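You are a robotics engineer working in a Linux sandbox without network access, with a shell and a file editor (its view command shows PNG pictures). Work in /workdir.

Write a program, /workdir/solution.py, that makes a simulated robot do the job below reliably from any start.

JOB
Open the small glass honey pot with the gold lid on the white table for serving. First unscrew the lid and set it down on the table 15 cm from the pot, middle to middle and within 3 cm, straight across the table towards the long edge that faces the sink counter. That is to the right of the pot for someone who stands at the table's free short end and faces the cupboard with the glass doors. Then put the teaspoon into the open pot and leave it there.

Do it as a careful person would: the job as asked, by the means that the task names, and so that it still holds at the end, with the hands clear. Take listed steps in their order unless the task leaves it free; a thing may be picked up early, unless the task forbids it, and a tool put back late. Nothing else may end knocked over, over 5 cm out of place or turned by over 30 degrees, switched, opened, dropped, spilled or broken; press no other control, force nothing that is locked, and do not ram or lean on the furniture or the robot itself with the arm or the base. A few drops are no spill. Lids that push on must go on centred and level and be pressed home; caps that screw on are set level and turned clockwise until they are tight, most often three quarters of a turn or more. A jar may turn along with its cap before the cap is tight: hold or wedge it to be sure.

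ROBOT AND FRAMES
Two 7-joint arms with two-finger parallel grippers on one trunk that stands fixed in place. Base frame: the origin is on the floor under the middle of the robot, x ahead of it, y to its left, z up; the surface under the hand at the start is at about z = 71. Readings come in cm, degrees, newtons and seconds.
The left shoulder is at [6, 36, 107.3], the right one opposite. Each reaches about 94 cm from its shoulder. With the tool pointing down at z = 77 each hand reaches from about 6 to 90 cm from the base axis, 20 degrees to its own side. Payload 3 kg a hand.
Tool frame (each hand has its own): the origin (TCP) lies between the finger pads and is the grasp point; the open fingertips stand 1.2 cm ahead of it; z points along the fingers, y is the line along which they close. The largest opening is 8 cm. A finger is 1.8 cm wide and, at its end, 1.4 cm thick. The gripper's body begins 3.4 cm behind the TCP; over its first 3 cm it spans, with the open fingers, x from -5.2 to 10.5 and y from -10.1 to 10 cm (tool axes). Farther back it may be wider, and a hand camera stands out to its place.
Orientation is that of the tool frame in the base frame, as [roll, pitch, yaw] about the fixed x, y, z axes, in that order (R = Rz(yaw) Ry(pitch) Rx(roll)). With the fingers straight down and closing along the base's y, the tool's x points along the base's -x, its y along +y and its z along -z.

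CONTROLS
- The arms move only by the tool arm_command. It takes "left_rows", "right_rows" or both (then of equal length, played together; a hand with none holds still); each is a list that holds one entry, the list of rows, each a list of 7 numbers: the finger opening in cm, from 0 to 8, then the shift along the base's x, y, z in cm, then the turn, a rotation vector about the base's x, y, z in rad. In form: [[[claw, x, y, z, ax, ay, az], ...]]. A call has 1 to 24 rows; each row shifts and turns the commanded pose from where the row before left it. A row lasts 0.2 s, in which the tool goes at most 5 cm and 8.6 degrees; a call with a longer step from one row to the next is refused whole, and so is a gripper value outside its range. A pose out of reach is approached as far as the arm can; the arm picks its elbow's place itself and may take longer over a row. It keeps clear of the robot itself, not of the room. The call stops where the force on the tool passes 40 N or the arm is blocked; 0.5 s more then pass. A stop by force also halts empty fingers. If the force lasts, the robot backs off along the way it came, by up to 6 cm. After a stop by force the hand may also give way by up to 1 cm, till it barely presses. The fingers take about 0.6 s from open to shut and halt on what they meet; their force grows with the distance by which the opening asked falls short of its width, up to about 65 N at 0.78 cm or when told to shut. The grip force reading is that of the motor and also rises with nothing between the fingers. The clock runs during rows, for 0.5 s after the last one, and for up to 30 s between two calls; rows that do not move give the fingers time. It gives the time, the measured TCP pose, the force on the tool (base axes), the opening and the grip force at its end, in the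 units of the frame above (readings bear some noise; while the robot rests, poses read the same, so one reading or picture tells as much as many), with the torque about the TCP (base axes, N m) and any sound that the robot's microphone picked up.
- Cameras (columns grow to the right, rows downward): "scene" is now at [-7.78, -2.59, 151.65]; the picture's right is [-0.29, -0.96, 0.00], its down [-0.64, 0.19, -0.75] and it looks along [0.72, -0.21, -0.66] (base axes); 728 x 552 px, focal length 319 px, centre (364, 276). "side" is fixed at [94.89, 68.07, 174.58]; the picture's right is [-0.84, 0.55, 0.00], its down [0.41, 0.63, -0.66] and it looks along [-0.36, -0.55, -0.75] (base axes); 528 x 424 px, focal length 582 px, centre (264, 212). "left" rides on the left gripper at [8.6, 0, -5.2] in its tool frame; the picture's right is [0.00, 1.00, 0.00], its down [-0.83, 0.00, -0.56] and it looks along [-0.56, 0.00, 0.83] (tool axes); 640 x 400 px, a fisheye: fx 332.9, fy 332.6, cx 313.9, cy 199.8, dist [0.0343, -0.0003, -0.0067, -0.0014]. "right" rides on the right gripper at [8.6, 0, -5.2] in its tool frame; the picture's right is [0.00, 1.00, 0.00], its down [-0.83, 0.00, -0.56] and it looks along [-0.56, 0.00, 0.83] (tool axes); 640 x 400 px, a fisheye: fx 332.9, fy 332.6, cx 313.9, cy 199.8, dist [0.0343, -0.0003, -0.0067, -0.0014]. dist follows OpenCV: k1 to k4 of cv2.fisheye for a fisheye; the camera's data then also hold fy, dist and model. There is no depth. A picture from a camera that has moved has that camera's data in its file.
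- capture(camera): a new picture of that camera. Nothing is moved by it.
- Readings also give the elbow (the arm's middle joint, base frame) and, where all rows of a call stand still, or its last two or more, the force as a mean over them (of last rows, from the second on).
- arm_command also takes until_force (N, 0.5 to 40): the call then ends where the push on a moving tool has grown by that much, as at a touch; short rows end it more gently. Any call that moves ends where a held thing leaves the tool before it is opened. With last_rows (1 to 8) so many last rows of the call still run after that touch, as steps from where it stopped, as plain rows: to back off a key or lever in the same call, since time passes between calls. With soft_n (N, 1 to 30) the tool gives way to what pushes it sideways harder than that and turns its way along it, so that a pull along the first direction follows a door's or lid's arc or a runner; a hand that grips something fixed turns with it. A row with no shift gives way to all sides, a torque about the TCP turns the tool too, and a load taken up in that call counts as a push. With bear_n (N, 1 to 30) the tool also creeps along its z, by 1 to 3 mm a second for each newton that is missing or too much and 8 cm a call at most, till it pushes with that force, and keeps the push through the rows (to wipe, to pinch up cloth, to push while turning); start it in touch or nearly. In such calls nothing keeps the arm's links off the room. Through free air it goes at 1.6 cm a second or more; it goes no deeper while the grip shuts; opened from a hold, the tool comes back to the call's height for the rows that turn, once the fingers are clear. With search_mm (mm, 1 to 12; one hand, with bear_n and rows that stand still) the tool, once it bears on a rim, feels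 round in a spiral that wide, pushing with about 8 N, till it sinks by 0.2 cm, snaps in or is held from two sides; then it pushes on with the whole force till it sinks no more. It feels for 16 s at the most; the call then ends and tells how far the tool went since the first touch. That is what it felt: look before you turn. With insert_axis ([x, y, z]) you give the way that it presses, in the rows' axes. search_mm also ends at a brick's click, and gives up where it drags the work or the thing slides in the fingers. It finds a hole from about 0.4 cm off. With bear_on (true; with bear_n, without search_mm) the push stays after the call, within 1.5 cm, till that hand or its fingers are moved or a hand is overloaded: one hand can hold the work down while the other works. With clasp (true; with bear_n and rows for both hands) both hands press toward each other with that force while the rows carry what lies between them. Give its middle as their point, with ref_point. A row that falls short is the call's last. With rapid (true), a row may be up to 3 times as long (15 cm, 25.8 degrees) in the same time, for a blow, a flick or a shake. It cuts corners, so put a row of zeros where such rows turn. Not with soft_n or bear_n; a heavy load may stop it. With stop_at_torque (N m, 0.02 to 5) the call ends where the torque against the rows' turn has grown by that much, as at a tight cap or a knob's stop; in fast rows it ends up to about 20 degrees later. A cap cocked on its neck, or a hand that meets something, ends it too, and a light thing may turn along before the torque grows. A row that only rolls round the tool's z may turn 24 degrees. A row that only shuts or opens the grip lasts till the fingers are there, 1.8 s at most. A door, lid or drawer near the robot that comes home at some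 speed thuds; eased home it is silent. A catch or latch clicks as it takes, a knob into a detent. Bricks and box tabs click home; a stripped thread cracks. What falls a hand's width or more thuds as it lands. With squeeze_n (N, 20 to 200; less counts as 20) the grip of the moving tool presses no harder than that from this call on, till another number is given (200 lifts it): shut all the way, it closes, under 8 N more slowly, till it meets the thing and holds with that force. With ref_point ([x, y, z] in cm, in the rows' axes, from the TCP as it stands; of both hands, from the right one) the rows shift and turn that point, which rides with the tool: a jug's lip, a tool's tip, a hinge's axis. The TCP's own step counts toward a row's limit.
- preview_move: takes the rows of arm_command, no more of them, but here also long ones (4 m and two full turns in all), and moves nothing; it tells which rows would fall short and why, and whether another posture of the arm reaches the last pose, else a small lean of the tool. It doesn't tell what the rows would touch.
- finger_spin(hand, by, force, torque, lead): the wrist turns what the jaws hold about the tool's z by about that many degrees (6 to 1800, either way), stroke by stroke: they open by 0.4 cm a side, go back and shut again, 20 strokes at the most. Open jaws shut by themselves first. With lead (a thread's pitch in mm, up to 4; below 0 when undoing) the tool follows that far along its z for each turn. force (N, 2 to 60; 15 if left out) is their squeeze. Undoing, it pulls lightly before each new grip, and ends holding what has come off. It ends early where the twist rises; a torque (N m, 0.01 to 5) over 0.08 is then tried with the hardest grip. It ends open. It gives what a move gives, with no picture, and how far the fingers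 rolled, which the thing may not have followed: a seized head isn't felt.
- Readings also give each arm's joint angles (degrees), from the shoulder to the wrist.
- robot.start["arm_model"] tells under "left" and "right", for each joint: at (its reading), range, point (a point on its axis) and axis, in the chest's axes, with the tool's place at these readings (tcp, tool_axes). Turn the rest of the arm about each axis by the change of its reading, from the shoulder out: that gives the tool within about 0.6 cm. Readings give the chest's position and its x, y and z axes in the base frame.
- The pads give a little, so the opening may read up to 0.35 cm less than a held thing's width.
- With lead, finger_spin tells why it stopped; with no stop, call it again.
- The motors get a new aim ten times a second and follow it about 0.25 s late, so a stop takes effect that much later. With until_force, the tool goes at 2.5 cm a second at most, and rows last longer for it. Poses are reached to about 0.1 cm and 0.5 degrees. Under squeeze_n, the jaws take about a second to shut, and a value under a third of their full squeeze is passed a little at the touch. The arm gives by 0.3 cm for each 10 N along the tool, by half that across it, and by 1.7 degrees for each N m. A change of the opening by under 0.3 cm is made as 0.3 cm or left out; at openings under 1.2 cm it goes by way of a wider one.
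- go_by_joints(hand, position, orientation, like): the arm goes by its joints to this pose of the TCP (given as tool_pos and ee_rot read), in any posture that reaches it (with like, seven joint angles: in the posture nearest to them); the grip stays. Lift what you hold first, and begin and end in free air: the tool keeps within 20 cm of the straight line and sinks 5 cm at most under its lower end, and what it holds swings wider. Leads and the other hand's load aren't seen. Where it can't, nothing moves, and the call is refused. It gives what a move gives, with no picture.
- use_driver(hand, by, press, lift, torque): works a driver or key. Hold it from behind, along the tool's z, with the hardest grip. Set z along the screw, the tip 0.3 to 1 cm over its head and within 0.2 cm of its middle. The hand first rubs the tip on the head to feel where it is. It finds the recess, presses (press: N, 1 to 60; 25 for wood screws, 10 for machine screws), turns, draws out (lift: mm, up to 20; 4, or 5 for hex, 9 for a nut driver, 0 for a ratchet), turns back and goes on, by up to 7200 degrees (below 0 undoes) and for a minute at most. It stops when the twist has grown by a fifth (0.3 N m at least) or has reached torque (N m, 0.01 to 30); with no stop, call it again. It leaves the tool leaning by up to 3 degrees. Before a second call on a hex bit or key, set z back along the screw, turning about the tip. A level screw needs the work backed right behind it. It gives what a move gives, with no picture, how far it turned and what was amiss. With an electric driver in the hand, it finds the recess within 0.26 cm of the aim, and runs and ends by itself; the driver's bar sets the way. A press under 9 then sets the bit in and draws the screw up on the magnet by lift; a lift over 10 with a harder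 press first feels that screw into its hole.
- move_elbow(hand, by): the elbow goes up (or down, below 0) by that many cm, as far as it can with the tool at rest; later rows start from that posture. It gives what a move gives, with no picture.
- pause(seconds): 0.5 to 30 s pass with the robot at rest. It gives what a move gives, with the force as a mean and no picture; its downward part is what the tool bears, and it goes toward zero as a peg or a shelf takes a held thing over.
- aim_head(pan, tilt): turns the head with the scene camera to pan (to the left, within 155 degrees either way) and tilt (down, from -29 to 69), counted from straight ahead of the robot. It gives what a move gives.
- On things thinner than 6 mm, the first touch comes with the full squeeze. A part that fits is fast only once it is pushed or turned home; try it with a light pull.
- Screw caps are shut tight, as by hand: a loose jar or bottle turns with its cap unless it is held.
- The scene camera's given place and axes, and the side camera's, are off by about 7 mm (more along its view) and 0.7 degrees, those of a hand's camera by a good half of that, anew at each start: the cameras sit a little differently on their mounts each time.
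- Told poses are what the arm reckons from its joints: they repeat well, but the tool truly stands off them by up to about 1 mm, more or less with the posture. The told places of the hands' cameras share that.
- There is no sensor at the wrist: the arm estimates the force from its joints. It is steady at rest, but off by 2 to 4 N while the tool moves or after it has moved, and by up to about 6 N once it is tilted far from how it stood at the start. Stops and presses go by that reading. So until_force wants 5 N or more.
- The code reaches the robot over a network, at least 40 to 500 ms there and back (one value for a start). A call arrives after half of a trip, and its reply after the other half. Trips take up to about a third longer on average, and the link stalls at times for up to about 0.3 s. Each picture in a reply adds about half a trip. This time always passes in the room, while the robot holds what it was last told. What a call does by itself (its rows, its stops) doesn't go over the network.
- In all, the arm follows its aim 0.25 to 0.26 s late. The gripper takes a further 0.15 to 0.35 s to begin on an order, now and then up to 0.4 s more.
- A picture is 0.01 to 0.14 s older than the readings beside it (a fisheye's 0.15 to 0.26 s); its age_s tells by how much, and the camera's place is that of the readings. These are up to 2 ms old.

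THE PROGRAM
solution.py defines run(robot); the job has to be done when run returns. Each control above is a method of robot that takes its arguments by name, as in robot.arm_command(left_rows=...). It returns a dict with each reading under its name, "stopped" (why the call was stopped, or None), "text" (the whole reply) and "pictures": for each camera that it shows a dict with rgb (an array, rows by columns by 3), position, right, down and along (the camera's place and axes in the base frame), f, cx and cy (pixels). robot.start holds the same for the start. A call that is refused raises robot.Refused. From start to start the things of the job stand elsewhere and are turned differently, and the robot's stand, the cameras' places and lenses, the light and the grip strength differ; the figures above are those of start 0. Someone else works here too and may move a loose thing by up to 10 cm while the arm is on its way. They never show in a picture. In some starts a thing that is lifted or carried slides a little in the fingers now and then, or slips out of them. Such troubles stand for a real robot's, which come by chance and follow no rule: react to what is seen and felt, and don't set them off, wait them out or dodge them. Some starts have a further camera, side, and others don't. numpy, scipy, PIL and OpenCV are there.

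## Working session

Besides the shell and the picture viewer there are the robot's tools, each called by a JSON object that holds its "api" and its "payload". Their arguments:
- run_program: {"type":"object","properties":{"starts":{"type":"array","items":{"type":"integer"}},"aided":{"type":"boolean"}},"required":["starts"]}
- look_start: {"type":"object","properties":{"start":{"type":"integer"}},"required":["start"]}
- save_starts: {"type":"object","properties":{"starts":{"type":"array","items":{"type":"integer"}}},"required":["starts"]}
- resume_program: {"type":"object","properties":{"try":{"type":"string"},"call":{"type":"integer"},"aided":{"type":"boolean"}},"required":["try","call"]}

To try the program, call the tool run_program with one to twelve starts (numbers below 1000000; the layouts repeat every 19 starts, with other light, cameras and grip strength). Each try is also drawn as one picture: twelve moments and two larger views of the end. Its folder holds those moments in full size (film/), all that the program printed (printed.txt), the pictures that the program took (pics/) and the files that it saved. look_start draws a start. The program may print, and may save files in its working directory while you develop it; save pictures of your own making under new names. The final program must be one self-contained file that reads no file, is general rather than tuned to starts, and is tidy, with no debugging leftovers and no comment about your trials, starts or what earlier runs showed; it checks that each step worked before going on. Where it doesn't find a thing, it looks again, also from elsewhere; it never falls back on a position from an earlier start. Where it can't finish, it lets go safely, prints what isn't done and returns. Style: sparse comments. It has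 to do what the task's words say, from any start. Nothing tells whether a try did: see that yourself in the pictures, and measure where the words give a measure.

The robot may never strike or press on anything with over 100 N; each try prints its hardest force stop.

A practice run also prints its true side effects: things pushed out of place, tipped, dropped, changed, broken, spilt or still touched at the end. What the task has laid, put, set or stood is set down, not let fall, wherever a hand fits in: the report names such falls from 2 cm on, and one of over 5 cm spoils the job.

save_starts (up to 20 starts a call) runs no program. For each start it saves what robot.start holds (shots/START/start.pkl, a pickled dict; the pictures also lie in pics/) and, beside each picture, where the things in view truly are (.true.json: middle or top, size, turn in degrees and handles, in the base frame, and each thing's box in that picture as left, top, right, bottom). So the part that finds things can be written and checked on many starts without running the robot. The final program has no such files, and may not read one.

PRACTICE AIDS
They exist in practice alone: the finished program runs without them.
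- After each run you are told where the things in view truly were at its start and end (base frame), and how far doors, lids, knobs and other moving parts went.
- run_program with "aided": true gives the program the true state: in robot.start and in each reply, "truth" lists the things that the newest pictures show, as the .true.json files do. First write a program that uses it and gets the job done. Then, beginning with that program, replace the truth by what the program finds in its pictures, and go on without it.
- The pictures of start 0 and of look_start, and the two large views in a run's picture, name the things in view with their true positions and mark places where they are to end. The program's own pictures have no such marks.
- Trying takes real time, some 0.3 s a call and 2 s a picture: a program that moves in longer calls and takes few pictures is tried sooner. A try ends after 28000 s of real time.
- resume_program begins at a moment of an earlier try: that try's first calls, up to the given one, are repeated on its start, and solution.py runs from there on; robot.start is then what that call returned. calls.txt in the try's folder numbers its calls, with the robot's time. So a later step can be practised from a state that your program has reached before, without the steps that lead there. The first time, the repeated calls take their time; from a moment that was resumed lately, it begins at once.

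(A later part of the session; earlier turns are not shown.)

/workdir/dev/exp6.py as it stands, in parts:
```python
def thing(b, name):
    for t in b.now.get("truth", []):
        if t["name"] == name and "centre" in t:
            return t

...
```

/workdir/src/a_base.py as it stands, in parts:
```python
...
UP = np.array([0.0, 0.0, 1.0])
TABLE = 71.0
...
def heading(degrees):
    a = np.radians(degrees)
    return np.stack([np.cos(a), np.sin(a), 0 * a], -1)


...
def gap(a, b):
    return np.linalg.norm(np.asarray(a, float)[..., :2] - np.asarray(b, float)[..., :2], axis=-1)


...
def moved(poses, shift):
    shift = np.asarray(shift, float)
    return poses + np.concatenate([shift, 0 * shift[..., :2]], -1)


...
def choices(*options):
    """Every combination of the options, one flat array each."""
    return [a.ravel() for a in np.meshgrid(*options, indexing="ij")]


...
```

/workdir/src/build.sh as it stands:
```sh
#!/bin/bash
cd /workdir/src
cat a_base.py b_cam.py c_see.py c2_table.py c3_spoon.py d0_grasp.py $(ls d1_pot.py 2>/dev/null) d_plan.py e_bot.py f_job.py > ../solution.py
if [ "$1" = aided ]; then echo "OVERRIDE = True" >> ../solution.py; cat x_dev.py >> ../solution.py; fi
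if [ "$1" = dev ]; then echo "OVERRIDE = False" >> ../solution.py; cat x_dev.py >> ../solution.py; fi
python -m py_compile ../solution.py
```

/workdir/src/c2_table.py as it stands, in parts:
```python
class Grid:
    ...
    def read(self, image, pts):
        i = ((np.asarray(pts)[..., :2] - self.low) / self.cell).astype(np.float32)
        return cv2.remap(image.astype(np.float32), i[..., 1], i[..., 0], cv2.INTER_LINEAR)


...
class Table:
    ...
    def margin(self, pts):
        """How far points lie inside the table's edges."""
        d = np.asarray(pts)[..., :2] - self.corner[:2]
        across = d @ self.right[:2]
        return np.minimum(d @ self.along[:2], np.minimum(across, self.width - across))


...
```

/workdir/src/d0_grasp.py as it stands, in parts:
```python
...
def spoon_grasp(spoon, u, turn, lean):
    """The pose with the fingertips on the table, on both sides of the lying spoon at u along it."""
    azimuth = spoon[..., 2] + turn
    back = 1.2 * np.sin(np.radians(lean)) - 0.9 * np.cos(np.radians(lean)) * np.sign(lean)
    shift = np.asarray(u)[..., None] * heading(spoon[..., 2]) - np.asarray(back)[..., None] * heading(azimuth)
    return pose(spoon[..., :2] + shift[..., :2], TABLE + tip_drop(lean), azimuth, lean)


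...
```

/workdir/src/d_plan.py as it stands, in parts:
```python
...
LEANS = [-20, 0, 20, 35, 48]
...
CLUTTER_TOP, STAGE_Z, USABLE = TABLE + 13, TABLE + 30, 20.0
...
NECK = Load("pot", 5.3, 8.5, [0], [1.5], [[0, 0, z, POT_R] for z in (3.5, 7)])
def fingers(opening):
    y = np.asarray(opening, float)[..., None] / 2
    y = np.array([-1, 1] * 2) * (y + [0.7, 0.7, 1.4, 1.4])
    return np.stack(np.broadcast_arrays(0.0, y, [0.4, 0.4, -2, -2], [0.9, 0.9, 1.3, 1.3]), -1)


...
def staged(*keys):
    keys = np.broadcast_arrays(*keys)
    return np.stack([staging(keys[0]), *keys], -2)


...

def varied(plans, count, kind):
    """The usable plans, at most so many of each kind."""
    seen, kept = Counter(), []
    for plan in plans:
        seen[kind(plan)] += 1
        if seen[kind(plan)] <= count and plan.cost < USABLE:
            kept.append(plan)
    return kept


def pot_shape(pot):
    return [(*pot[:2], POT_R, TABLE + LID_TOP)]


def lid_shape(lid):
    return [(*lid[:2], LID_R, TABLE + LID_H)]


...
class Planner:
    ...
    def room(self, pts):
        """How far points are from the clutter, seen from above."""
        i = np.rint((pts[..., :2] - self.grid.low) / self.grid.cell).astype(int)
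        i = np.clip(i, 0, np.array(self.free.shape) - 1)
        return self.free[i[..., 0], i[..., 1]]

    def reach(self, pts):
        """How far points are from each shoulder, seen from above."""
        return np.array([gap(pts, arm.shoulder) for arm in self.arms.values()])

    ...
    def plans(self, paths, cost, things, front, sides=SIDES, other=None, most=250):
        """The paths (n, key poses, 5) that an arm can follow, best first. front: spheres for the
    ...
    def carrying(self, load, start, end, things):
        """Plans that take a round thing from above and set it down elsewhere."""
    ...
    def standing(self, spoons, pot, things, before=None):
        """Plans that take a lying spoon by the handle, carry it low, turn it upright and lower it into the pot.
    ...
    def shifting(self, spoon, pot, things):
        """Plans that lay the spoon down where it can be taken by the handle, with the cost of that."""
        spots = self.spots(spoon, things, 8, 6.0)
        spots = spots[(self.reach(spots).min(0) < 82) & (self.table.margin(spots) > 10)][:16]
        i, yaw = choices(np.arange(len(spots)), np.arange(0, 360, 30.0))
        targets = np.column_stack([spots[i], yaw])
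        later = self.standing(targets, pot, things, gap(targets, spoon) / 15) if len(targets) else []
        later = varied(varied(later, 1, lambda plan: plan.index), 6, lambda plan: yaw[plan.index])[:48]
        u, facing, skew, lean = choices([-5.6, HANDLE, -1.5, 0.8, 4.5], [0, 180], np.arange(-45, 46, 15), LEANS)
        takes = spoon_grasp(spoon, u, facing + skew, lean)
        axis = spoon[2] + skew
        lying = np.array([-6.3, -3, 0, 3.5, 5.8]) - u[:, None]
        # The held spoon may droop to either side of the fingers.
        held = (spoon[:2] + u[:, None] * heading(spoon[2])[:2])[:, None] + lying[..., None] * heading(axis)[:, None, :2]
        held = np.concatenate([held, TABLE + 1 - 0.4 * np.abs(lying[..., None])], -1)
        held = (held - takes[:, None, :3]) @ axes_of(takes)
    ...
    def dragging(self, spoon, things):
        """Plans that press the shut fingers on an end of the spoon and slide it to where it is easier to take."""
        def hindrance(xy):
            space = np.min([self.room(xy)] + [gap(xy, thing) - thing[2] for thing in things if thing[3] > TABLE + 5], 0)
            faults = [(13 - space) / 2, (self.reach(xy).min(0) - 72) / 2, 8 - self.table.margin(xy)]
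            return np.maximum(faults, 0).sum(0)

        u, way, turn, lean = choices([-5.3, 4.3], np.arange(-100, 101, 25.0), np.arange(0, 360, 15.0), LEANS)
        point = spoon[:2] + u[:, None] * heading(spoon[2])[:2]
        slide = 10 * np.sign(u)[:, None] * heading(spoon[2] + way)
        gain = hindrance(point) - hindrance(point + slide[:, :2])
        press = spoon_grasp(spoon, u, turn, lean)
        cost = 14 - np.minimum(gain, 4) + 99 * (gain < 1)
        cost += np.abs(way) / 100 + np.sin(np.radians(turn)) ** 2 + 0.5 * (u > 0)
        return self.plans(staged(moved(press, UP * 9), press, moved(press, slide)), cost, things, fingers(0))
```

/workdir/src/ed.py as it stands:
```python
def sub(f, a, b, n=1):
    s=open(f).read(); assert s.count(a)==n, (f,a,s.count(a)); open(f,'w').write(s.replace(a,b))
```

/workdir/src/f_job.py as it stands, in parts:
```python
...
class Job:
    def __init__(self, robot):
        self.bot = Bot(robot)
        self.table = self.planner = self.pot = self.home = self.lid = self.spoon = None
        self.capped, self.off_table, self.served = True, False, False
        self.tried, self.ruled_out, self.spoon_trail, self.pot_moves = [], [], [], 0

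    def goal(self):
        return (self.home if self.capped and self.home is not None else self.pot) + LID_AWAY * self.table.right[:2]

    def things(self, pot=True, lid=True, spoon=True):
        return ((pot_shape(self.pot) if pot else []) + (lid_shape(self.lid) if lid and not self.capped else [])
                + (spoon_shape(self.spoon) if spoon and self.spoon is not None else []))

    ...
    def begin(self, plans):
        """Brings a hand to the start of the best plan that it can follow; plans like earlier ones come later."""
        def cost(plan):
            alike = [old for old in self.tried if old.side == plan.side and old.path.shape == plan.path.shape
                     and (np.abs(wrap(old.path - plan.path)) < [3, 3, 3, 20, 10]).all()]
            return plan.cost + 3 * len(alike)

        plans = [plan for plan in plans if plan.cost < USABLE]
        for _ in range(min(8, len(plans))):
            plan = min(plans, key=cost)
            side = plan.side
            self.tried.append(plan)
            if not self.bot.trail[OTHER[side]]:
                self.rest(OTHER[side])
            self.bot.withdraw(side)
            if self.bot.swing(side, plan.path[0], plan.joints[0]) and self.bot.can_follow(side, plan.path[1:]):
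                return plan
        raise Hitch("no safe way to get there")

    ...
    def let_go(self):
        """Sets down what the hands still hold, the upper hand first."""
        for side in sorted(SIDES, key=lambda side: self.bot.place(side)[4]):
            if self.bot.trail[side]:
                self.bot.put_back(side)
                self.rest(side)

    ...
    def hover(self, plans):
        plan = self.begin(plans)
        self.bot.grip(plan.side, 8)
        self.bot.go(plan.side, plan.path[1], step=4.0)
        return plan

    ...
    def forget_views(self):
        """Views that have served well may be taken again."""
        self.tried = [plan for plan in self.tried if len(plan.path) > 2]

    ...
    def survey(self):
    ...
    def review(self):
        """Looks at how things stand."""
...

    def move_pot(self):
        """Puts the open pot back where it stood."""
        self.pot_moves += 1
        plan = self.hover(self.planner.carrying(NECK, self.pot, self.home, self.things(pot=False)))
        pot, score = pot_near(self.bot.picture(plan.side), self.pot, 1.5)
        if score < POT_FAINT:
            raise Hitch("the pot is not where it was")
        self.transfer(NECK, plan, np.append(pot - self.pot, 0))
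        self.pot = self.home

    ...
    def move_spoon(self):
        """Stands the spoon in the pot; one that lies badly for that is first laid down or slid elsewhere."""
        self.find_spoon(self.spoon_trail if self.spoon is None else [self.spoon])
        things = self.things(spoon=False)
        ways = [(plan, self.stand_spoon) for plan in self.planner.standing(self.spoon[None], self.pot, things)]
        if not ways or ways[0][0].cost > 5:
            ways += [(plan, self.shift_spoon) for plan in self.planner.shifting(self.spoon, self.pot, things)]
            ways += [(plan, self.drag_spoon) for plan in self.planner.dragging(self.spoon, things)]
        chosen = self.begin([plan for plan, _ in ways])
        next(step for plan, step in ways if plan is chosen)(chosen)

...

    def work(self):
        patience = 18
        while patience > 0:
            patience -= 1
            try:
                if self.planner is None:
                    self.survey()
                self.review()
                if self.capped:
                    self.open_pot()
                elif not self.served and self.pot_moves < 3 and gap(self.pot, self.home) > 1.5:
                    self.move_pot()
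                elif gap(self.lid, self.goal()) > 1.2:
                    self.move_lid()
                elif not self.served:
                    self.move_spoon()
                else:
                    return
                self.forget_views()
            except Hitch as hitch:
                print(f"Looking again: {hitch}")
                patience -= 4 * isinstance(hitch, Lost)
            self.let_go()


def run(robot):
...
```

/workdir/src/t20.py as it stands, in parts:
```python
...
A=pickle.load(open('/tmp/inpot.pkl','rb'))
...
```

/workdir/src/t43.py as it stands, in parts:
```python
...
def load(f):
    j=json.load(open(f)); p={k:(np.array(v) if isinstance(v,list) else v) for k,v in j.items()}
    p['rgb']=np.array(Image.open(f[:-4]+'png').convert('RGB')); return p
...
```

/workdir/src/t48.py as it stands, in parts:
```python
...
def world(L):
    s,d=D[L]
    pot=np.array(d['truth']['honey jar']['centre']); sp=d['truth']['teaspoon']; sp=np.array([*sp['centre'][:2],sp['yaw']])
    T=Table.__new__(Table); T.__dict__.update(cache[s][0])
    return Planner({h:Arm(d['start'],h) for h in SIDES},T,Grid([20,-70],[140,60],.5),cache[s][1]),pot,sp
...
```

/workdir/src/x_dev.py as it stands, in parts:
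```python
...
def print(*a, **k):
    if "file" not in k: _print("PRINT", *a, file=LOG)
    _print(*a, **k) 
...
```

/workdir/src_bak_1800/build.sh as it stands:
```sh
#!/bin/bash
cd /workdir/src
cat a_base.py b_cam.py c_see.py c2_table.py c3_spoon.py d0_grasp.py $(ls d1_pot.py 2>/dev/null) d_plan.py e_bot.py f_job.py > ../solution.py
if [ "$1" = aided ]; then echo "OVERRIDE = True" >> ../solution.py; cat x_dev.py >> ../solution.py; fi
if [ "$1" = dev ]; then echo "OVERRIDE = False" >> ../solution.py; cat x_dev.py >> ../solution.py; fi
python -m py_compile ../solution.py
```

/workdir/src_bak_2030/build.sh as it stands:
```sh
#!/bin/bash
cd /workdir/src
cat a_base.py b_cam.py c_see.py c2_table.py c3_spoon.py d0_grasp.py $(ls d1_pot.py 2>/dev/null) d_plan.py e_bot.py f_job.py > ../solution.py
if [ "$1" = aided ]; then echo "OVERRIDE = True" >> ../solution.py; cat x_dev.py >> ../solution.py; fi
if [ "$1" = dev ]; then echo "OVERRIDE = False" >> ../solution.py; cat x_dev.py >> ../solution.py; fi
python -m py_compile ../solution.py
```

```bash
cd /workdir; cat runs/041_start8013/printed.txt; ls runs/041_start8013 | head; cat src/x_resume.py; sed -n 1,41p src/tdata.py
```

```text
Looking again: the teaspoon is not where it lay
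Looking again: no safe way to get there
Looking again: no safe way to get there
Looking again: no safe way to get there
Looking again: no safe way to get there
Looking again: no safe way to get there
Looking again: no safe way to get there
Looking again: no safe way to get there
Looking again: no safe way to get there
Looking again: no safe way to get there
Looking again: no safe way to get there
Looking again: no safe way to get there
Looking again: no safe way to get there
Looking again: no safe way to get there
Not done: putting the teaspoon into the pot
calls.txt
film
film.png
pics
printed.txt
solution.py


_run2 = run
def run(robot):
    st = robot.start
    log("start keys", list(st))
    if "left" not in st.get("pictures", {}) or "right" not in st.get("pictures", {}):
        st["pictures"] = {s: robot.capture(camera=s)["pictures"][s] for s in SIDES}
    _run2(robot)
def survey(self):
    pics = self.overview()
    lid = self.lid_in(pics)
    self.lid, self.capped, self.pot = lid[:2], lid[2] > TABLE + 5, true("honey jar")[:2]
    self.table = Table(pics, lid)
    self.home = np.array(HOME) if HOME else self.pot
    grid = Grid((20, -70), (140, 60), 0.5)
    self.planner = Planner(self.bot.arms, self.table, grid, np.zeros(grid.xy.shape[:2], bool))
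    with suppress(Hitch):
        self.find_spoon(self.likely_spoons(pics))
    self.planner = Planner(self.bot.arms, self.table, grid, clutter(pics[:2], self.table, grid, self.things()))
Job.survey = survey
import pickle, glob
def load():
    D={}
    for f in glob.glob('../runs/00[45]_start*/**/data.pkl',recursive=True):
        D[int(f.split('start')[1].split('/')[0])]=pickle.load(open(f,'rb'))
    return dict(sorted(D.items()))
def tile(ims,cols,out='../view/m.png'):
    import numpy as np, cv2
    ims=list(ims)
    while len(ims)%cols: ims.append(np.zeros_like(ims[0]))
    cv2.imwrite(out,np.vstack([np.hstack(ims[i:i+cols]) for i in range(0,len(ims),cols)]))
def u8(im):
    import numpy as np
    return np.clip(im*(230/np.percentile(im,99)),0,255).astype(np.uint8)[...,::-1].copy()
def surveys():
    D={}
    for f in glob.glob('../runs/01[01]_start*/**/survey.pkl',recursive=True):
        D[int(f.split('start')[1].split('/')[0])]=pickle.load(open(f,'rb'))
    return dict(sorted(D.items()))
def lib(g,files=('a_base','b_cam','c_see','c2_table','c3_spoon','d0_grasp','d1_pot','d_plan','e_bot','f_job')):
    import os
    for f in files:
        if os.path.exists(f+'.py'): exec(compile(open(f+'.py').read(),f+'.py','exec'),g)
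    g['np'].set_printoptions(precision=2,suppress=True,linewidth=200)
    g['tpose']=lambda n,h:(g['np'].array(n[h+'_tool_pos']), g['Rot'].from_euler('xyz',n[h+'_ee_rot'],degrees=True).as_matrix())
def views(g,d):
    out=[]
    for h in ('left','right'):
        e=g['mount_error']([(d['start']['pictures'][h],*g['tpose'](d['start'],h)),(d[h],*g['tpose'](d['now'],h))])
        if e is None: print('mount fail',h); e=g['np'].zeros(6)
        out.append(g['shifted'](d[h],*g['tpose'](d['now'],h),e))
    return out+[d['scene']]
def shots(pattern='01[2-9]_start*',tag=None):
    import os
    for f in sorted(glob.glob(f'../runs/{pattern}/data.pkl')):
        for d in pickle.load(open(f,'rb')):
            d['run']=f.split('/')[2]
            if tag is None or tag in d['tag']: yield d
def label(d,text=''):
    import cv2
    im=u8(d['pic']['rgb']); cv2.putText(im,f"{d['run']} {d['n']} {text}",(5,15),0,0.5,(0,255,0),1); return im
```

```bash
cd /workdir/src; cat > t49.py <<'E'
from t48 import *
def dragging2(self, spoon, things):
    def hindrance(xy):
        space = np.min([self.room(xy)] + [gap(xy, thing) - thing[2] for thing in things if thing[3] > TABLE + 5], 0)
        faults = [(13 - space) / 2, (self.reach(xy).min(0) - 72) / 2, 8 - self.table.margin(xy)]
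        return np.maximum(faults, 0).sum(0)
    u, way, length, turn, lean = choices([-5.3, -2.5, 0.8, 4.3], np.arange(-150, 180.1, 30.0), [4,10], np.arange(0, 360, 10.0), LEANS+[55])
    point = spoon[:2] + u[:, None] * heading(spoon[2])[:2]
    slide = (length * np.sign(u))[:, None] * heading(spoon[2] + way)
    gain = hindrance(point) - hindrance(point + slide[:, :2])
    press = spoon_grasp(spoon, u, turn, lean)
    cost = 14 - np.minimum(gain, 4) + 99 * (gain < 0.5)
    cost += np.abs(way) / 100 + np.sin(np.radians(turn)) ** 2 + 0.5 * (u > -5)
    out= self.plans(staged(moved(press, UP * 9), press, moved(press, slide)), cost, things, fingers(0))
    return out,(u,way,length,turn,lean,gain)
def case(r):
    if r[0]=='x':
        Td,taken,pot,q=pickle.load(open('/tmp/c8013.pkl','rb'))
        P,_,_=world(14); P.table.__dict__.update(Td); P=Planner(P.arms,P.table,P.grid,taken)
    else:
        P,pot,sp=world(r[0]); q=r[1]
    return P,pot,q
def one2(r):
    P,pot,q=case(r); T=P.table
    th=pot_shape(pot)+lid_shape(pot+15*T.right)
    best=lambda A:min([p.cost for p in A]+[99])
    t=time.time(); A,o=dragging2(P,q,th); t=time.time()-t
    msg=f'{r[0]} {q} old {best(P.dragging(q,th)):.1f} new {best(A):.1f} ({t:.0f}s)'
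    if A: msg+=' '+A[0].side+' '+str(np.array([v[A[0].index] for v in o]))
    far=[(0,0,1,TABLE+10)]
    msg+=f' | no pot: drag {best(dragging2(P,q,far+th[1:])[0]):.1f} shift {best(P.shifting(q,pot,far+th[1:])):.1f}'
    return msg
if __name__=='__main__':
    R=[r for r in pickle.load(open('/tmp/moved.pkl','rb')) if min(r[2:4])>=20]+[('x',)]
    with Pool(2) as pool:
        for m in pool.imap(one2,R): print(m,flush=True)
E
time python t49.py
```

```text
1 [91.58 12.86 71.32] old 99.0 new 99.0 (0s) | no pot: drag 99.0 shift 99.0
1 [92.99 15.79 71.95] old 99.0 new 99.0 (0s) | no pot: drag 99.0 shift 99.0
1 [92.32  9.61 75.66] old 99.0 new 99.0 (0s) | no pot: drag 99.0 shift 99.0
2 [  91.16   -0.98 -112.13] old 99.0 new 99.0 (0s) | no pot: drag 99.0 shift 99.0
10 [ 97.42  -5.61 164.5 ] old 99.0 new 99.0 (0s) | no pot: drag 99.0 shift 99.0
10 [ 89.15  -0.47 171.87] old 15.2 new 14.3 (0s) left [  4.3    0.    10.   190.    55.     7.62] | no pot: drag 12.8 shift 8.5
10 [ 92.82  -2.75 163.32] old 99.0 new 99.0 (0s) | no pot: drag 99.0 shift 99.0
10 [ 94.3   -8.69 166.89] old 99.0 new 99.0 (0s) | no pot: drag 99.0 shift 99.0
10 [ 86.95  -1.72 161.2 ] old 11.6 new 11.4 (0s) right [  4.3    0.    10.   190.    55.     7.74] | no pot: drag 10.9 shift 7.2
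10 [ 93.72  -3.14 169.54] old 99.0 new 99.0 (0s) | no pot: drag 99.0 shift 99.0
10 [ 97.29  -2.13 176.14] old 99.0 new 99.0 (0s) | no pot: drag 99.0 shift 99.0
12 [ 95.52  18.64 -62.12] old 99.0 new 99.0 (0s) | no pot: drag 99.0 shift 99.0
12 [ 93.98  15.35 -63.59] old 99.0 new 99.0 (0s) | no pot: drag 13.4 shift 12.4
12 [ 92.94  19.75 -54.52] old 49.8 new 39.6 (0s) left [ -5.3  120.    10.    10.    35.     4.28] | no pot: drag 10.3 shift 8.4
12 [ 93.3   14.1  -67.09] old 99.0 new 99.0 (0s) | no pot: drag 12.6 shift 11.9
12 [ 91.79   9.89 -60.35] old 16.4 new 15.2 (0s) left [-5.3  90.   10.   80.   48.    2.98] | no pot: drag 10.6 shift 9.1
13 [  90.96   18.26 -112.04] old 14.8 new 13.5 (0s) left [  4.3  -90.    10.    60.    55.     6.65] | no pot: drag 12.0 shift 15.5
14 [ 90.45   0.07 134.18] old 99.0 new 99.0 (0s) | no pot: drag 99.0 shift 99.0
14 [ 87.25  -3.48 122.56] old 40.7 new 39.1 (0s) left [  4.3    0.    10.   180.    55.     4.58] | no pot: drag 12.0 shift 7.9
14 [ 85.58  -5.67 116.56] old 12.2 new 11.7 (0s) right [ -5.3  -60.    10.   290.    55.     4.39] | no pot: drag 11.4 shift 6.8
14 [ 86.48  -2.8  131.77] old 37.5 new 13.4 (0s) left [  4.3    0.    10.   160.    55.     4.69] | no pot: drag 10.6 shift 5.9
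15 [ 96.94 -14.59  17.89] old 99.0 new 99.0 (0s) | no pot: drag 99.0 shift 99.0
15 [ 98.17 -17.94  15.98] old 99.0 new 99.0 (0s) | no pot: drag 99.0 shift 99.0
15 [ 97.42 -14.12  20.65] old 99.0 new 99.0 (0s) | no pot: drag 99.0 shift 99.0
17 [83.71 -0.78 88.91] old 15.3 new 13.1 (0s) right [ -5.3    0.    10.   320.    55.     5.42] | no pot: drag 12.1 shift 99.0
17 [84.25  2.66 68.85] old 12.5 new 11.9 (0s) right [ -5.3    0.    10.   340.    55.     6.39] | no pot: drag 11.9 shift 99.0
17 [84.7   0.04 74.42] old 36.0 new 13.2 (0s) right [ -5.3    0.    10.   320.    55.     6.84] | no pot: drag 13.2 shift 99.0
x [ 87.47  -7.06 125.  ] old 46.5 new 15.9 (0s) right [ -2.5  -60.    10.   280.    55.     3.24] | no pot: drag 11.7 shift 9.6
real	0m20.877s
user	0m39.397s
sys	0m1.091s
```

```bash
cd /workdir/src; cp -r /workdir/src /workdir/src_2200; cat ed.py; python - <<'E'
from ed import sub
sub('d_plan.py','''        spots = self.spots(spoon, things, 8, 6.0)
        spots = spots[(self.reach(spots).min(0) < 82) & (self.table.margin(spots) > 10)][:16]
        i, yaw = choices(np.arange(len(spots)), np.arange(0, 360, 30.0))
        targets = np.column_stack([spots[i], yaw])
        later = self.standing(targets, pot, things, gap(targets, spoon) / 15) if len(targets) else []
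''','''        by_then = things + pot_shape(pot)
        spots = self.spots(spoon, by_then, 8, 6.0)
        spots = spots[(self.reach(spots).min(0) < 82) & (self.table.margin(spots) > 10)][:16]
        i, yaw = choices(np.arange(len(spots)), np.arange(0, 360, 30.0))
        targets = np.column_stack([spots[i], yaw])
        later = self.standing(targets, pot, by_then, gap(targets, spoon) / 15) if len(targets) else []
''')
sub('d_plan.py','''def varied(plans, count, kind):
    """The usable plans, at most so many of each kind."""
    seen, kept = Counter(), []
    for plan in plans:
        seen[kind(plan)] += 1
        if seen[kind(plan)] <= count and plan.cost < USABLE:
''','''def usable(plans):
    return [plan for plan in plans if plan.cost < USABLE]


def varied(plans, count, kind):
    """The usable plans, at most so many of each kind."""
    seen, kept = Counter(), []
    for plan in usable(plans):
        seen[kind(plan)] += 1
        if seen[kind(plan)] <= count:
''')
sub('d_plan.py','np.arange(-100, 101, 25.0), np.arange(0, 360, 15.0), LEANS)','np.arange(-100, 101, 25.0), np.arange(0, 360, 7.5), LEANS)')
sub('f_job.py','        plans = [plan for plan in plans if plan.cost < USABLE]\n','        plans = usable(plans)\n')
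sub('f_job.py','''    def move_pot(self):
        """Puts the open pot back where it stood."""
        self.pot_moves += 1
        plan = self.hover(self.planner.carrying(NECK, self.pot, self.home, self.things(pot=False)))
''','''    def move_pot(self, to):
        plan = self.hover(self.planner.carrying(NECK, self.pot, to, self.things(pot=False)))
''')
sub('f_job.py','''        self.pot = self.home

''','''        self.pot = to

    def return_pot(self):
        self.returns += 1
        self.move_pot(self.home)

    def make_way(self):
        """Stands the pot aside if the spoon can then be laid down elsewhere, and tells the plans for that."""
        planner, lid = self.planner, self.things(pot=False, spoon=False)
        if self.returns >= 3 or not usable(planner.shifting(self.spoon, self.home, lid)):
            return []
        spots = planner.spots(self.pot, self.things(pot=False), 8)
        for spot in spots[(gap(spots, self.pot) > 8) & (planner.reach(spots).min(0) < 78)][:12]:
            plans = usable(planner.shifting(self.spoon, self.home, lid + pot_shape(spot)))
            if plans and usable(planner.carrying(NECK, self.pot, spot, self.things(pot=False))):
                self.move_pot(spot)
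                self.let_go()
                return plans
        return []

''')
sub('f_job.py','self.spoon_trail, self.pot_moves = [], [], [], 0','self.spoon_trail, self.returns = [], [], [], 0')
sub('f_job.py','''        chosen = self.begin([plan for plan, _ in ways])
''','''        if not usable(plan for plan, _ in ways):
            ways = [(plan, self.shift_spoon) for plan in self.make_way()]
        chosen = self.begin([plan for plan, _ in ways])
''')
s=open('f_job.py').read()
a=s.index('    def work(self):'); b=s.index('def run(robot)')
s=s[:a]+'''    def next_step(self):
        if self.capped:
            return self.open_pot
        if not self.served and self.returns < 5 and gap(self.pot, self.home) > 1.5:
            return self.return_pot
        if gap(self.lid, self.goal()) > 1.2:
            return self.move_lid
        return None if self.served else self.move_spoon

    def work(self):
        patience, steps_left = 16, 16
        while patience > 0:
            try:
                if self.planner is None:
                    self.survey()
                self.review()
                step = self.next_step()
                if step is None or not steps_left:
                    return
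                step()
                steps_left -= 1
                self.forget_views()
            except Hitch as hitch:
                print(f"Looking again: {hitch}")
                patience -= 5 if isinstance(hitch, Lost) else 1
            self.let_go()


'''+s[b:]
open('f_job.py','w').write(s)
E
cat x_dev.py; grep -n "pot_moves" *.py
```

```text
def sub(f, a, b, n=1):
    s=open(f).read(); assert s.count(a)==n, (f,a,s.count(a)); open(f,'w').write(s.replace(a,b))


import pickle, time
np.set_printoptions(precision=2, suppress=True, linewidth=220)
LOG = open("log.txt", "w")
DATA = []
TRUTH = {}
def log(*a):
    print(*a, file=LOG); LOG.flush()
_print = print
def print(*a, **k):
    if "file" not in k: _print("PRINT", *a, file=LOG)
    _print(*a, **k) 
def true(name):
    t = TRUTH.get(name)
    return None if t is None else np.array([*t["centre"], t["yaw"], t["tilt"]])
N = [0]
_call = Bot.call
def call(self, name, **args):
    r = _call(self, name, **args); N[0] += 1
    for t in r.get("truth", []):
        if "centre" in t: TRUTH[t["name"]] = t
    side = args.get("hand") or ("left" if "left_rows" in args else "right" if "right_rows" in args else args.get("camera"))
    msg = f"{N[0]} {self.now['clock']:.0f}s {name[:5]} {side}"
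    if side in SIDES and name != "capture":
        rows = args.get(side + "_rows")
        msg += f" n{len(rows[0]) if rows else ''} {self.place(side)} w {self.read(side, 'gripper_width')} F {self.read(side, 'contact_force')} q {np.round(self.read(side, 'joint angles'))}"
    if name == "preview_move":
        msg = msg[:24] + ("" if "every row is in reach" in r["text"] else " PREVIEW " + r["text"][:400])
    if r.get("stopped"): msg += " STOP " + r["stopped"][:110]
    for k in r:
        if "sound" in k or "hear" in k: msg += f" SOUND {r[k]}"
    log("   ", msg)
    return r
Bot.call = call
_pic = Bot.picture
def picture(self, side):
    import sys
    pic = _pic(self, side)
    names = [sys._getframe(k).f_code.co_name for k in range(1, 7)]
    pic["n"] = N[0]
    DATA.append(dict(n=N[0], tag=[n for n in names if n not in ("wrapper", "<listcomp>", "<genexpr>")][:3], side=side, pic=pic, frame=self.frame(side), claw=self.claw[side],
                     truth={k: true(k) for k in ("honey jar", "lid", "teaspoon")}))
    return pic
Bot.picture = picture
def traced(owner, name, show=lambda r: r):
    f = getattr(owner, name) if not isinstance(owner, dict) else owner[name]
    def wrapper(*a, **k):
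        t = time.process_time()
        r = f(*a, **k)
        log(f"{name} ({time.process_time() - t:.1f}s) ->", show(r))
        return r
    owner.__setitem__(name, wrapper) if isinstance(owner, dict) else setattr(owner, name, wrapper)
if OVERRIDE:
    POT_SURE = HELD_SURE = 0.5
    def pot_near(pic, guess, reach, rings=None):
        t = true("honey jar"); return t[:2], float(gap(t, guess) < reach)
    def spoon_in_pot(pic, pot):
        t = true("teaspoon"); return float(gap(t, pot) < 3 and t[2] > 74)
    def spoon_held(pic, p, R):
        c = R.T @ (true("teaspoon")[:3] - p)
        g = lattice((3, 0.05), (50, 0.5)).reshape(-1, 2)
        d = np.linalg.norm(held_point([0, 0, 0.68], g[:, 0], g[:, 1]) - c, axis=1)
        return g[d.argmin()], float(d.min() < 1)
G = globals()
traced(G, "pot_near", lambda r: (r, true("honey jar")))
traced(G, "spoon_in_pot", lambda r: (r, true("teaspoon")))
traced(G, "spoon_held")
traced(G, "spoon_near", lambda r: (r, true("teaspoon")))
traced(G, "spoons_in", lambda r: [(round(float(s), 2), v) for s, v in r[:3]])
traced(Job, "lid_in", lambda r: (r, true("lid")))
traced(Job, "begin", lambda r: f"{r.side} cost {r.cost:.1f} {r.index} {np.round(r.path[1:], 1).tolist()}")
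for n in ("opening", "unscrewing", "carrying", "shifting", "dragging"):
    if n != "unscrewing": traced(Planner, n, lambda r: [round(float(p[0]), 1) for p in r[:3]])
_go = Bot.go
def go(self, side, *keys, **k):
    pull = k.get("step") == 0.22
    T = lambda: self.read(OTHER[side], "contact_force")[2] - self.read(side, "contact_force")[2]
    t = T()
    _go(self, side, *keys, **k)
    if pull: log(f"pull {T() - t:.1f}")
Bot.go = go
_run = run
def run(robot):
    try:
        _run(robot)
    finally:
        log("END", {k: true(k) for k in ("honey jar", "lid", "teaspoon")})
        pickle.dump(DATA, open("data.pkl", "wb"))
```

```bash
cd /workdir/src; cat > t50.py <<'E'
from t49 import *
def one3(r):
    P,pot,q=case(r); T=P.table
    J=Job.__new__(Job); J.planner=P; J.table=T; J.pot=J.home=pot[:2]; J.lid=(pot+15*T.right)[:2]; J.capped=False; J.spoon=q; J.returns=0
    moves=[]; J.move_pot=moves.append; J.let_go=lambda:0
    best=lambda A:min([p.cost for p in A]+[99])
    d=best(P.dragging(q,J.things(spoon=False)))
    t=time.time(); A=J.make_way() if d>=20 else []; t=time.time()-t
    return f'{r[0]} {q} pot {pot[:2]} drag {d:.1f} way {best(A):.1f} {moves} {A[0].path[-1] if A else ""} ({t:.0f}s)'
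if __name__=='__main__':
    R=[r for r in pickle.load(open('/tmp/moved.pkl','rb')) if min(r[2:4])>=20]+[('x',)]
    with Pool(2) as pool:
        for m in pool.imap(one3,R): print(m,flush=True)
E
time python t50.py; grep -n "" ../runs/041_start8013/calls.txt | sed -n 95,135p | cut -c1-150
```

```text
1 [91.58 12.86 71.32] pot [69.   0.4] drag 99.0 way 99.0 []  (1s)
1 [92.99 15.79 71.95] pot [69.   0.4] drag 99.0 way 99.0 []  (1s)
1 [92.32  9.61 75.66] pot [69.   0.4] drag 99.0 way 99.0 []  (1s)
2 [  91.16   -0.98 -112.13] pot [52.7  4. ] drag 99.0 way 99.0 []  (1s)
10 [ 97.42  -5.61 164.5 ] pot [85.5  5.7] drag 99.0 way 99.0 []  (1s)
10 [ 89.15  -0.47 171.87] pot [85.5  5.7] drag 15.2 way 99.0 []  (0s)
10 [ 92.82  -2.75 163.32] pot [85.5  5.7] drag 99.0 way 99.0 []  (1s)
10 [ 94.3   -8.69 166.89] pot [85.5  5.7] drag 99.0 way 99.0 []  (1s)
10 [ 86.95  -1.72 161.2 ] pot [85.5  5.7] drag 11.6 way 99.0 []  (0s)
10 [ 93.72  -3.14 169.54] pot [85.5  5.7] drag 99.0 way 99.0 []  (1s)
10 [ 97.29  -2.13 176.14] pot [85.5  5.7] drag 99.0 way 99.0 []  (1s)
12 [ 95.52  18.64 -62.12] pot [74.9 24.1] drag 99.0 way 99.0 []  (1s)
12 [ 93.98  15.35 -63.59] pot [74.9 24.1] drag 99.0 way 16.1 [array([75., 10.])] [ 71.9   -6.06  72.47 -30.    48.  ] (3s)
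12 [ 92.94  19.75 -54.52] pot [74.9 24.1] drag 47.4 way 12.7 [array([80., 15.])] [ 71.    -9.11  72.47 -90.    48.  ] (3s)
12 [ 93.3   14.1  -67.09] pot [74.9 24.1] drag 99.0 way 15.6 [array([75., 10.])] [ 71.9   -6.06  72.47 -30.    48.  ] (3s)
12 [ 91.79   9.89 -60.35] pot [74.9 24.1] drag 15.4 way 99.0 []  (0s)
13 [  90.96   18.26 -112.04] pot [75.   7.6] drag 14.5 way 99.0 []  (0s)
14 [ 90.45   0.07 134.18] pot [72.1 -3.7] drag 99.0 way 99.0 []  (1s)
14 [ 87.25  -3.48 122.56] pot [72.1 -3.7] drag 40.7 way 14.5 [array([65.,  0.])] [ 68.61 -22.85  72.47 300.    48.  ] (3s)
14 [ 85.58  -5.67 116.56] pot [72.1 -3.7] drag 12.0 way 99.0 []  (0s)
14 [ 86.48  -2.8  131.77] pot [72.1 -3.7] drag 15.1 way 99.0 []  (0s)
15 [ 96.94 -14.59  17.89] pot [70.6 -0.2] drag 99.0 way 99.0 []  (1s)
15 [ 98.17 -17.94  15.98] pot [70.6 -0.2] drag 99.0 way 99.0 []  (1s)
15 [ 97.42 -14.12  20.65] pot [70.6 -0.2] drag 99.0 way 99.0 []  (1s)
17 [83.71 -0.78 88.91] pot [64.9  1.7] drag 15.2 way 99.0 []  (0s)
17 [84.25  2.66 68.85] pot [64.9  1.7] drag 12.5 way 99.0 []  (0s)
17 [84.7   0.04 74.42] pot [64.9  1.7] drag 36.0 way 99.0 []  (1s)
x [ 87.47  -7.06 125.  ] pot [71.58 -3.76] drag 46.5 way 10.7 [array([70.,  5.])] [ 70.46 -20.06  72.47 300.    48.  ] (3s)
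95:95 199.3 s preview_move
96:96 201.0 s arm_command
97:97 203.3 s arm_command
98:98 203.7 s capture
99:99 205.6 s arm_command
100:100 206.0 s capture
101:101 207.6 s arm_command
102:102 210.0 s arm_command
103:103 213.0 s go_by_joints
104:104 217.0 s go_by_joints
105:105 217.4 s preview_move
106:106 218.7 s arm_command
107:107 219.1 s capture
108:108 220.9 s arm_command
109:109 222.4 s arm_command
110:110 226.3 s go_by_joints
111:111 231.5 s go_by_joints
112:112 231.9 s preview_move
113:113 233.2 s arm_command
114:114 235.0 s arm_command
115:115 235.4 s capture
116:116 238.7 s arm_command
117:117 240.6 s arm_command
118:118 245.7 s go_by_joints
119:119 249.3 s go_by_joints
120:120 249.7 s preview_move
121:121 250.9 s arm_command
122:122 251.3 s capture
123:123 253.1 s arm_command
124:124 254.4 s arm_command
125:125 261.0 s go_by_joints
126:126 261.4 s preview_move
127:127 263.1 s arm_command
128:128 263.5 s capture
129:129 266.8 s arm_command
130:130 269.4 s arm_command
131:131 274.9 s go_by_joints
132:132 275.3 s preview_move
133:133 276.6 s arm_command
134:134 277.0 s capture
135:135 278.9 s arm_command
real	0m16.102s
user	0m29.306s
sys	0m0.638s
```

```bash
cd /workdir/src; ./build.sh dev; cat x_resume.py >> ../solution.py; echo "HOME = None" >> ../solution.py; python -m py_compile ../solution.py && echo ok
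```

```text
ok
```

{"api": "resume_program", "payload": {"try": "041_start8013", "call": 111, "aided": true}}

```text
start 8013: the program ran to its end; ended at 495 s after 141 calls; force stops 0; side effects: none; picture: runs/042_start8013/film.png
truly, at the start (base frame, cm): honey jar middle [72.1, -3.7, 75.8], turned -135.0 degrees; lid middle [72.1, -3.7, 80.2], turned -135.0 degrees; teaspoon middle [82.7, 1.6, 71.7], turned 125.0 degrees; honey jar top [72.1, -3.7, 71.4], turned -135.0 degrees
truly, at the end (base frame, cm): honey jar middle [72.3, -3.5, 75.8], turned -135.0 degrees; lid middle [61.4, -14.0, 71.7], turned 104.0 degrees; work table top [122.7, -42.8, 71.0], turned -135.0 degrees; teaspoon middle [71.9, -1.9, 78.2], turned -64.0 degrees; honey jar top [72.3, -3.5, 71.4], turned -135.0 degrees
Done.
```

```bash
cd /workdir; grep -v "^    [0-9]" runs/042_start8013/log.txt | cut -c1-230
```

```text
start keys ['stopped', 'text', 'clock', 'left_tool_pos', 'left_ee_rot', 'left_contact_force', 'left_wrist_torque', 'left_gripper_width', 'left_gripper_force', 'left_joint angles', 'left_elbow', 'right_tool_pos', 'right_ee_rot', 'r
lid_in (0.1s) -> (array([ 61.18, -13.99,  71.68]), array([ 61.4, -14. ,  71.7, 104. ,   0. ]))
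spoons_in (3.6s) -> [(0.41, array([ 86.48,  -7.07, 128.  ])), (0.3, array([ 91.08, -36.23, -72.  ])), (0.29, array([ 90.79, -35.84, -76.  ]))]
begin (0.0s) -> right cost 0.9 3 [[84.8, -8.0, 90.7, 30.0, 15.5]]
spoons_in (0.5s) -> [(0.52, array([ 87.4 ,  -7.14, 124.  ])), (0.5, array([ 87.45,  -7.14, 124.  ])), (0.34, array([102.4 , -31.55, 108.  ]))]
spoon_near (0.1s) -> ((array([ 87.3 ,  -7.04, 124.  ]), np.float64(0.6105821369754412)), array([ 87.3,  -7.2,  71.7, 125. ,   0. ]))
spoon_near (0.1s) -> ((array([ 87.35,  -7.14, 124.  ]), np.float64(0.5845148022965297)), array([ 87.3,  -7.2,  71.7, 125. ,   0. ]))
spoon_near (0.1s) -> ((array([102.2 , -31.75, 107.  ]), np.float64(0.3952949471722064)), array([ 87.3,  -7.2,  71.7, 125. ,   0. ]))
spoon_near (0.1s) -> ((array([ 63.78,   0.68, -12.  ]), np.float64(0.36192615705996656)), array([ 87.3,  -7.2,  71.7, 125. ,   0. ]))
begin (0.0s) -> right cost 0.0 18 [[70.4, -7.1, 96.7, 180.0, 15.5]]
lid_in (0.0s) -> (array([ 61.25, -13.99,  71.68]), array([ 61.4, -14. ,  71.7, 104. ,   0. ]))
pot_near (0.4s) -> ((array([72. , -3.7]), np.float64(0.6401639970802526)), array([  72.1,   -3.7,   75.8, -135. ,    0. ]))
begin (0.0s) -> right cost 0.9 0 [[85.4, -7.0, 90.7, 0.0, 15.5]]
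spoons_in (0.6s) -> [(0.6, array([ 87.33,  -7.4 , 124.  ])), (0.58, array([ 87.28,  -7.15, 124.  ])), (0.27, array([ 66.55, -22.04,  12.  ]))]
spoon_near (0.1s) -> ((array([ 87.33,  -7.3 , 124.  ]), np.float64(0.676910556275498)), array([ 87.3,  -7.2,  71.7, 125. ,   0. ]))
spoon_near (0.1s) -> ((array([ 87.28,  -7.25, 124.  ]), np.float64(0.6617450403628237)), array([ 87.3,  -7.2,  71.7, 125. ,   0. ]))
spoon_near (0.1s) -> ((array([ 66.65, -21.94,  10.  ]), np.float64(0.308252003595561)), array([ 87.3,  -7.2,  71.7, 125. ,   0. ]))
spoon_near (0.1s) -> ((array([65.95,  1.52, 32.  ]), np.float64(0.3308288987480217)), array([ 87.3,  -7.2,  71.7, 125. ,   0. ]))
shifting (1.1s) -> []
dragging (0.1s) -> [48.0, 50.5, 51.8]
shifting (1.6s) -> [10.6, 10.7, 11.0]
shifting (1.6s) -> [10.4, 10.6, 10.7]
carrying (0.1s) -> [0.3, 0.3, 0.3]
carrying (0.1s) -> [0.3, 0.3, 0.3]
begin (0.0s) -> right cost 0.3 10 [[72.0, -3.7, 90.9, 30.0, 20.0], [72.0, -3.7, 80.9, 30.0, 20.0], [72.0, -3.7, 82.4, 30.0, 20.0], [70.0, 5.0, 82.4, 30.0, 20.0], [70.0, 5.0, 80.9, 30.0, 20.0]]
pot_near (0.1s) -> ((array([71.9 , -3.95]), np.float64(0.7297540503512129)), array([  72.1,   -3.7,   75.8, -135. ,    0. ]))
begin (0.0s) -> right cost 10.4 408 [[86.6, -6.6, 81.5, 349.0, 48.0], [86.6, -6.6, 72.5, 349.0, 48.0], [86.6, -6.6, 74.7, 349.0, 48.0], [75.3, -16.5, 74.7, 345.2, 48.0], [64.1, -26.5, 74.7, 330.0, 48.0], [64.1, -26.5, 72.5, 330.0,
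spoon_near (0.1s) -> ((array([ 87.13,  -7.3 , 124.  ]), np.float64(0.5998114389185017)), array([ 87.3,  -7.2,  71.7, 125. ,   0. ]))
spoon_near (0.1s) -> ((array([ 86.83,  -6.9 , 125.  ]), np.float64(0.5789284421016946)), array([ 87.3,  -7.2,  71.7, 125. ,   0. ]))
begin (0.0s) -> left cost 0.2 21 [[71.6, 5.9, 96.7, 210.0, 15.5]]
lid_in (0.0s) -> (None, array([ 61.4, -14. ,  71.7, 104. ,   0. ]))
begin (0.0s) -> right cost 0.0 18 [[63.1, -14.0, 90.7, 180.0, 15.5]]
lid_in (0.0s) -> (array([ 61.28, -13.99,  71.68]), array([ 61.4, -14. ,  71.7, 104. ,   0. ]))
pot_near (0.3s) -> ((array([70.15,  5.25]), np.float64(0.6931452682700567)), array([  70.1,    5.3,   75.8, -135. ,    0. ]))
carrying (0.1s) -> [0.3, 0.3, 0.3]
begin (0.0s) -> right cost 0.3 10 [[70.2, 5.2, 90.9, 30.0, 20.0], [70.2, 5.2, 80.9, 30.0, 20.0], [70.2, 5.2, 82.4, 30.0, 20.0], [72.1, -3.7, 82.4, 30.0, 20.0], [72.1, -3.7, 80.9, 30.0, 20.0]]
pot_near (0.1s) -> ((array([70. ,  5.1]), np.float64(0.722086886298902)), array([  70.1,    5.3,   75.8, -135. ,    0. ]))
begin (0.0s) -> right cost 0.0 18 [[70.4, -7.1, 96.7, 180.0, 15.5]]
lid_in (0.0s) -> (array([ 61.28, -14.  ,  71.68]), array([ 61.4, -14. ,  71.7, 104. ,   0. ]))
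pot_near (0.3s) -> ((array([72.45, -3.45]), np.float64(0.6179510139687646)), array([  72.3,   -3.5,   75.8, -135. ,    0. ]))
begin (0.0s) -> right cost 0.0 18 [[66.4, -27.4, 90.7, 180.0, 15.5]]
spoons_in (0.4s) -> [(0.58, array([ 65.18, -27.33, 152.  ])), (0.29, array([ 85.4 , -41.44, 176.  ])), (0.27, array([ 61.97,  -9.04, -80.  ]))]
spoon_near (0.1s) -> ((array([ 65.08, -27.23, 152.  ]), np.float64(0.6757832625525527)), array([ 65.1, -27.2,  71.7, 151. ,   5. ]))
spoon_near (0.1s) -> ((array([ 85.2 , -41.44, 174.  ]), np.float64(0.37161005847539136)), array([ 65.1, -27.2,  71.7, 151. ,   5. ]))
spoon_near (0.1s) -> ((array([ 62.07,  -9.24, -82.  ]), np.float64(0.31292591162254485)), array([ 65.1, -27.2,  71.7, 151. ,   5. ]))
spoon_near (0.1s) -> ((array([  85.01,  -12.42, -170.  ]), np.float64(0.3143603117661797)), array([ 65.1, -27.2,  71.7, 151. ,   5. ]))
begin (0.0s) -> right cost 2.3 0 [[68.7, -29.1, 81.5, 152.0, 35.0], [68.7, -29.1, 72.5, 152.0, 35.0], [68.7, -29.1, 75.5, 152.0, 35.0], [68.7, -29.1, 75.5, 152.0, 35.0], [69.0, -26.6, 90.0, 219.5, -10.0], [72.6, -4.0, 94.1, 287.0,
spoon_near (0.1s) -> ((array([ 65.08, -27.23, 151.  ]), np.float64(0.6537812778666484)), array([ 65.1, -27.2,  71.7, 151. ,   5. ]))
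spoon_near (0.1s) -> ((array([ 65.18, -27.23, 151.  ]), np.float64(0.7006448836064378)), array([ 65.1, -27.2,  71.7, 151. ,   5. ]))
spoon_held (0.4s) -> (array([ 0.1 , -0.25]), np.float64(0.5793543329924536))
pot_near (0.1s) -> ((array([72.25, -3.5 ]), np.float64(0.4324754220816246)), array([  72.3,   -3.5,   75.8, -135. ,    0. ]))
begin (0.0s) -> right cost 0.0 18 [[70.6, -7.0, 96.7, 180.0, 15.5]]
lid_in (0.0s) -> (array([ 61.28, -13.99,  71.68]), array([ 61.4, -14. ,  71.7, 104. ,   0. ]))
pot_near (0.3s) -> ((array([72.35, -3.45]), np.float64(0.6030602430381067)), array([  72.3,   -3.5,   75.8, -135. ,    0. ]))
spoon_in_pot (0.1s) -> (np.float64(0.49135659700596757), array([ 71.9,  -1.9,  78.2, -64. ,  79. ]))
begin (0.0s) -> left cost 0.2 15 [[57.6, 5.0, 97.1, 150.0, -26.1]]
spoon_in_pot (0.1s) -> (np.float64(0.44810067604570963), array([ 71.9,  -1.9,  78.2, -64. ,  79. ]))
PRINT Done.
END {'honey jar': array([  72.3,   -3.5,   75.8, -135. ,    0. ]), 'lid': array([ 61.4, -14. ,  71.7, 104. ,   0. ]), 'teaspoon': array([ 71.9,  -1.9,  78.2, -64. ,  79. ])}
```

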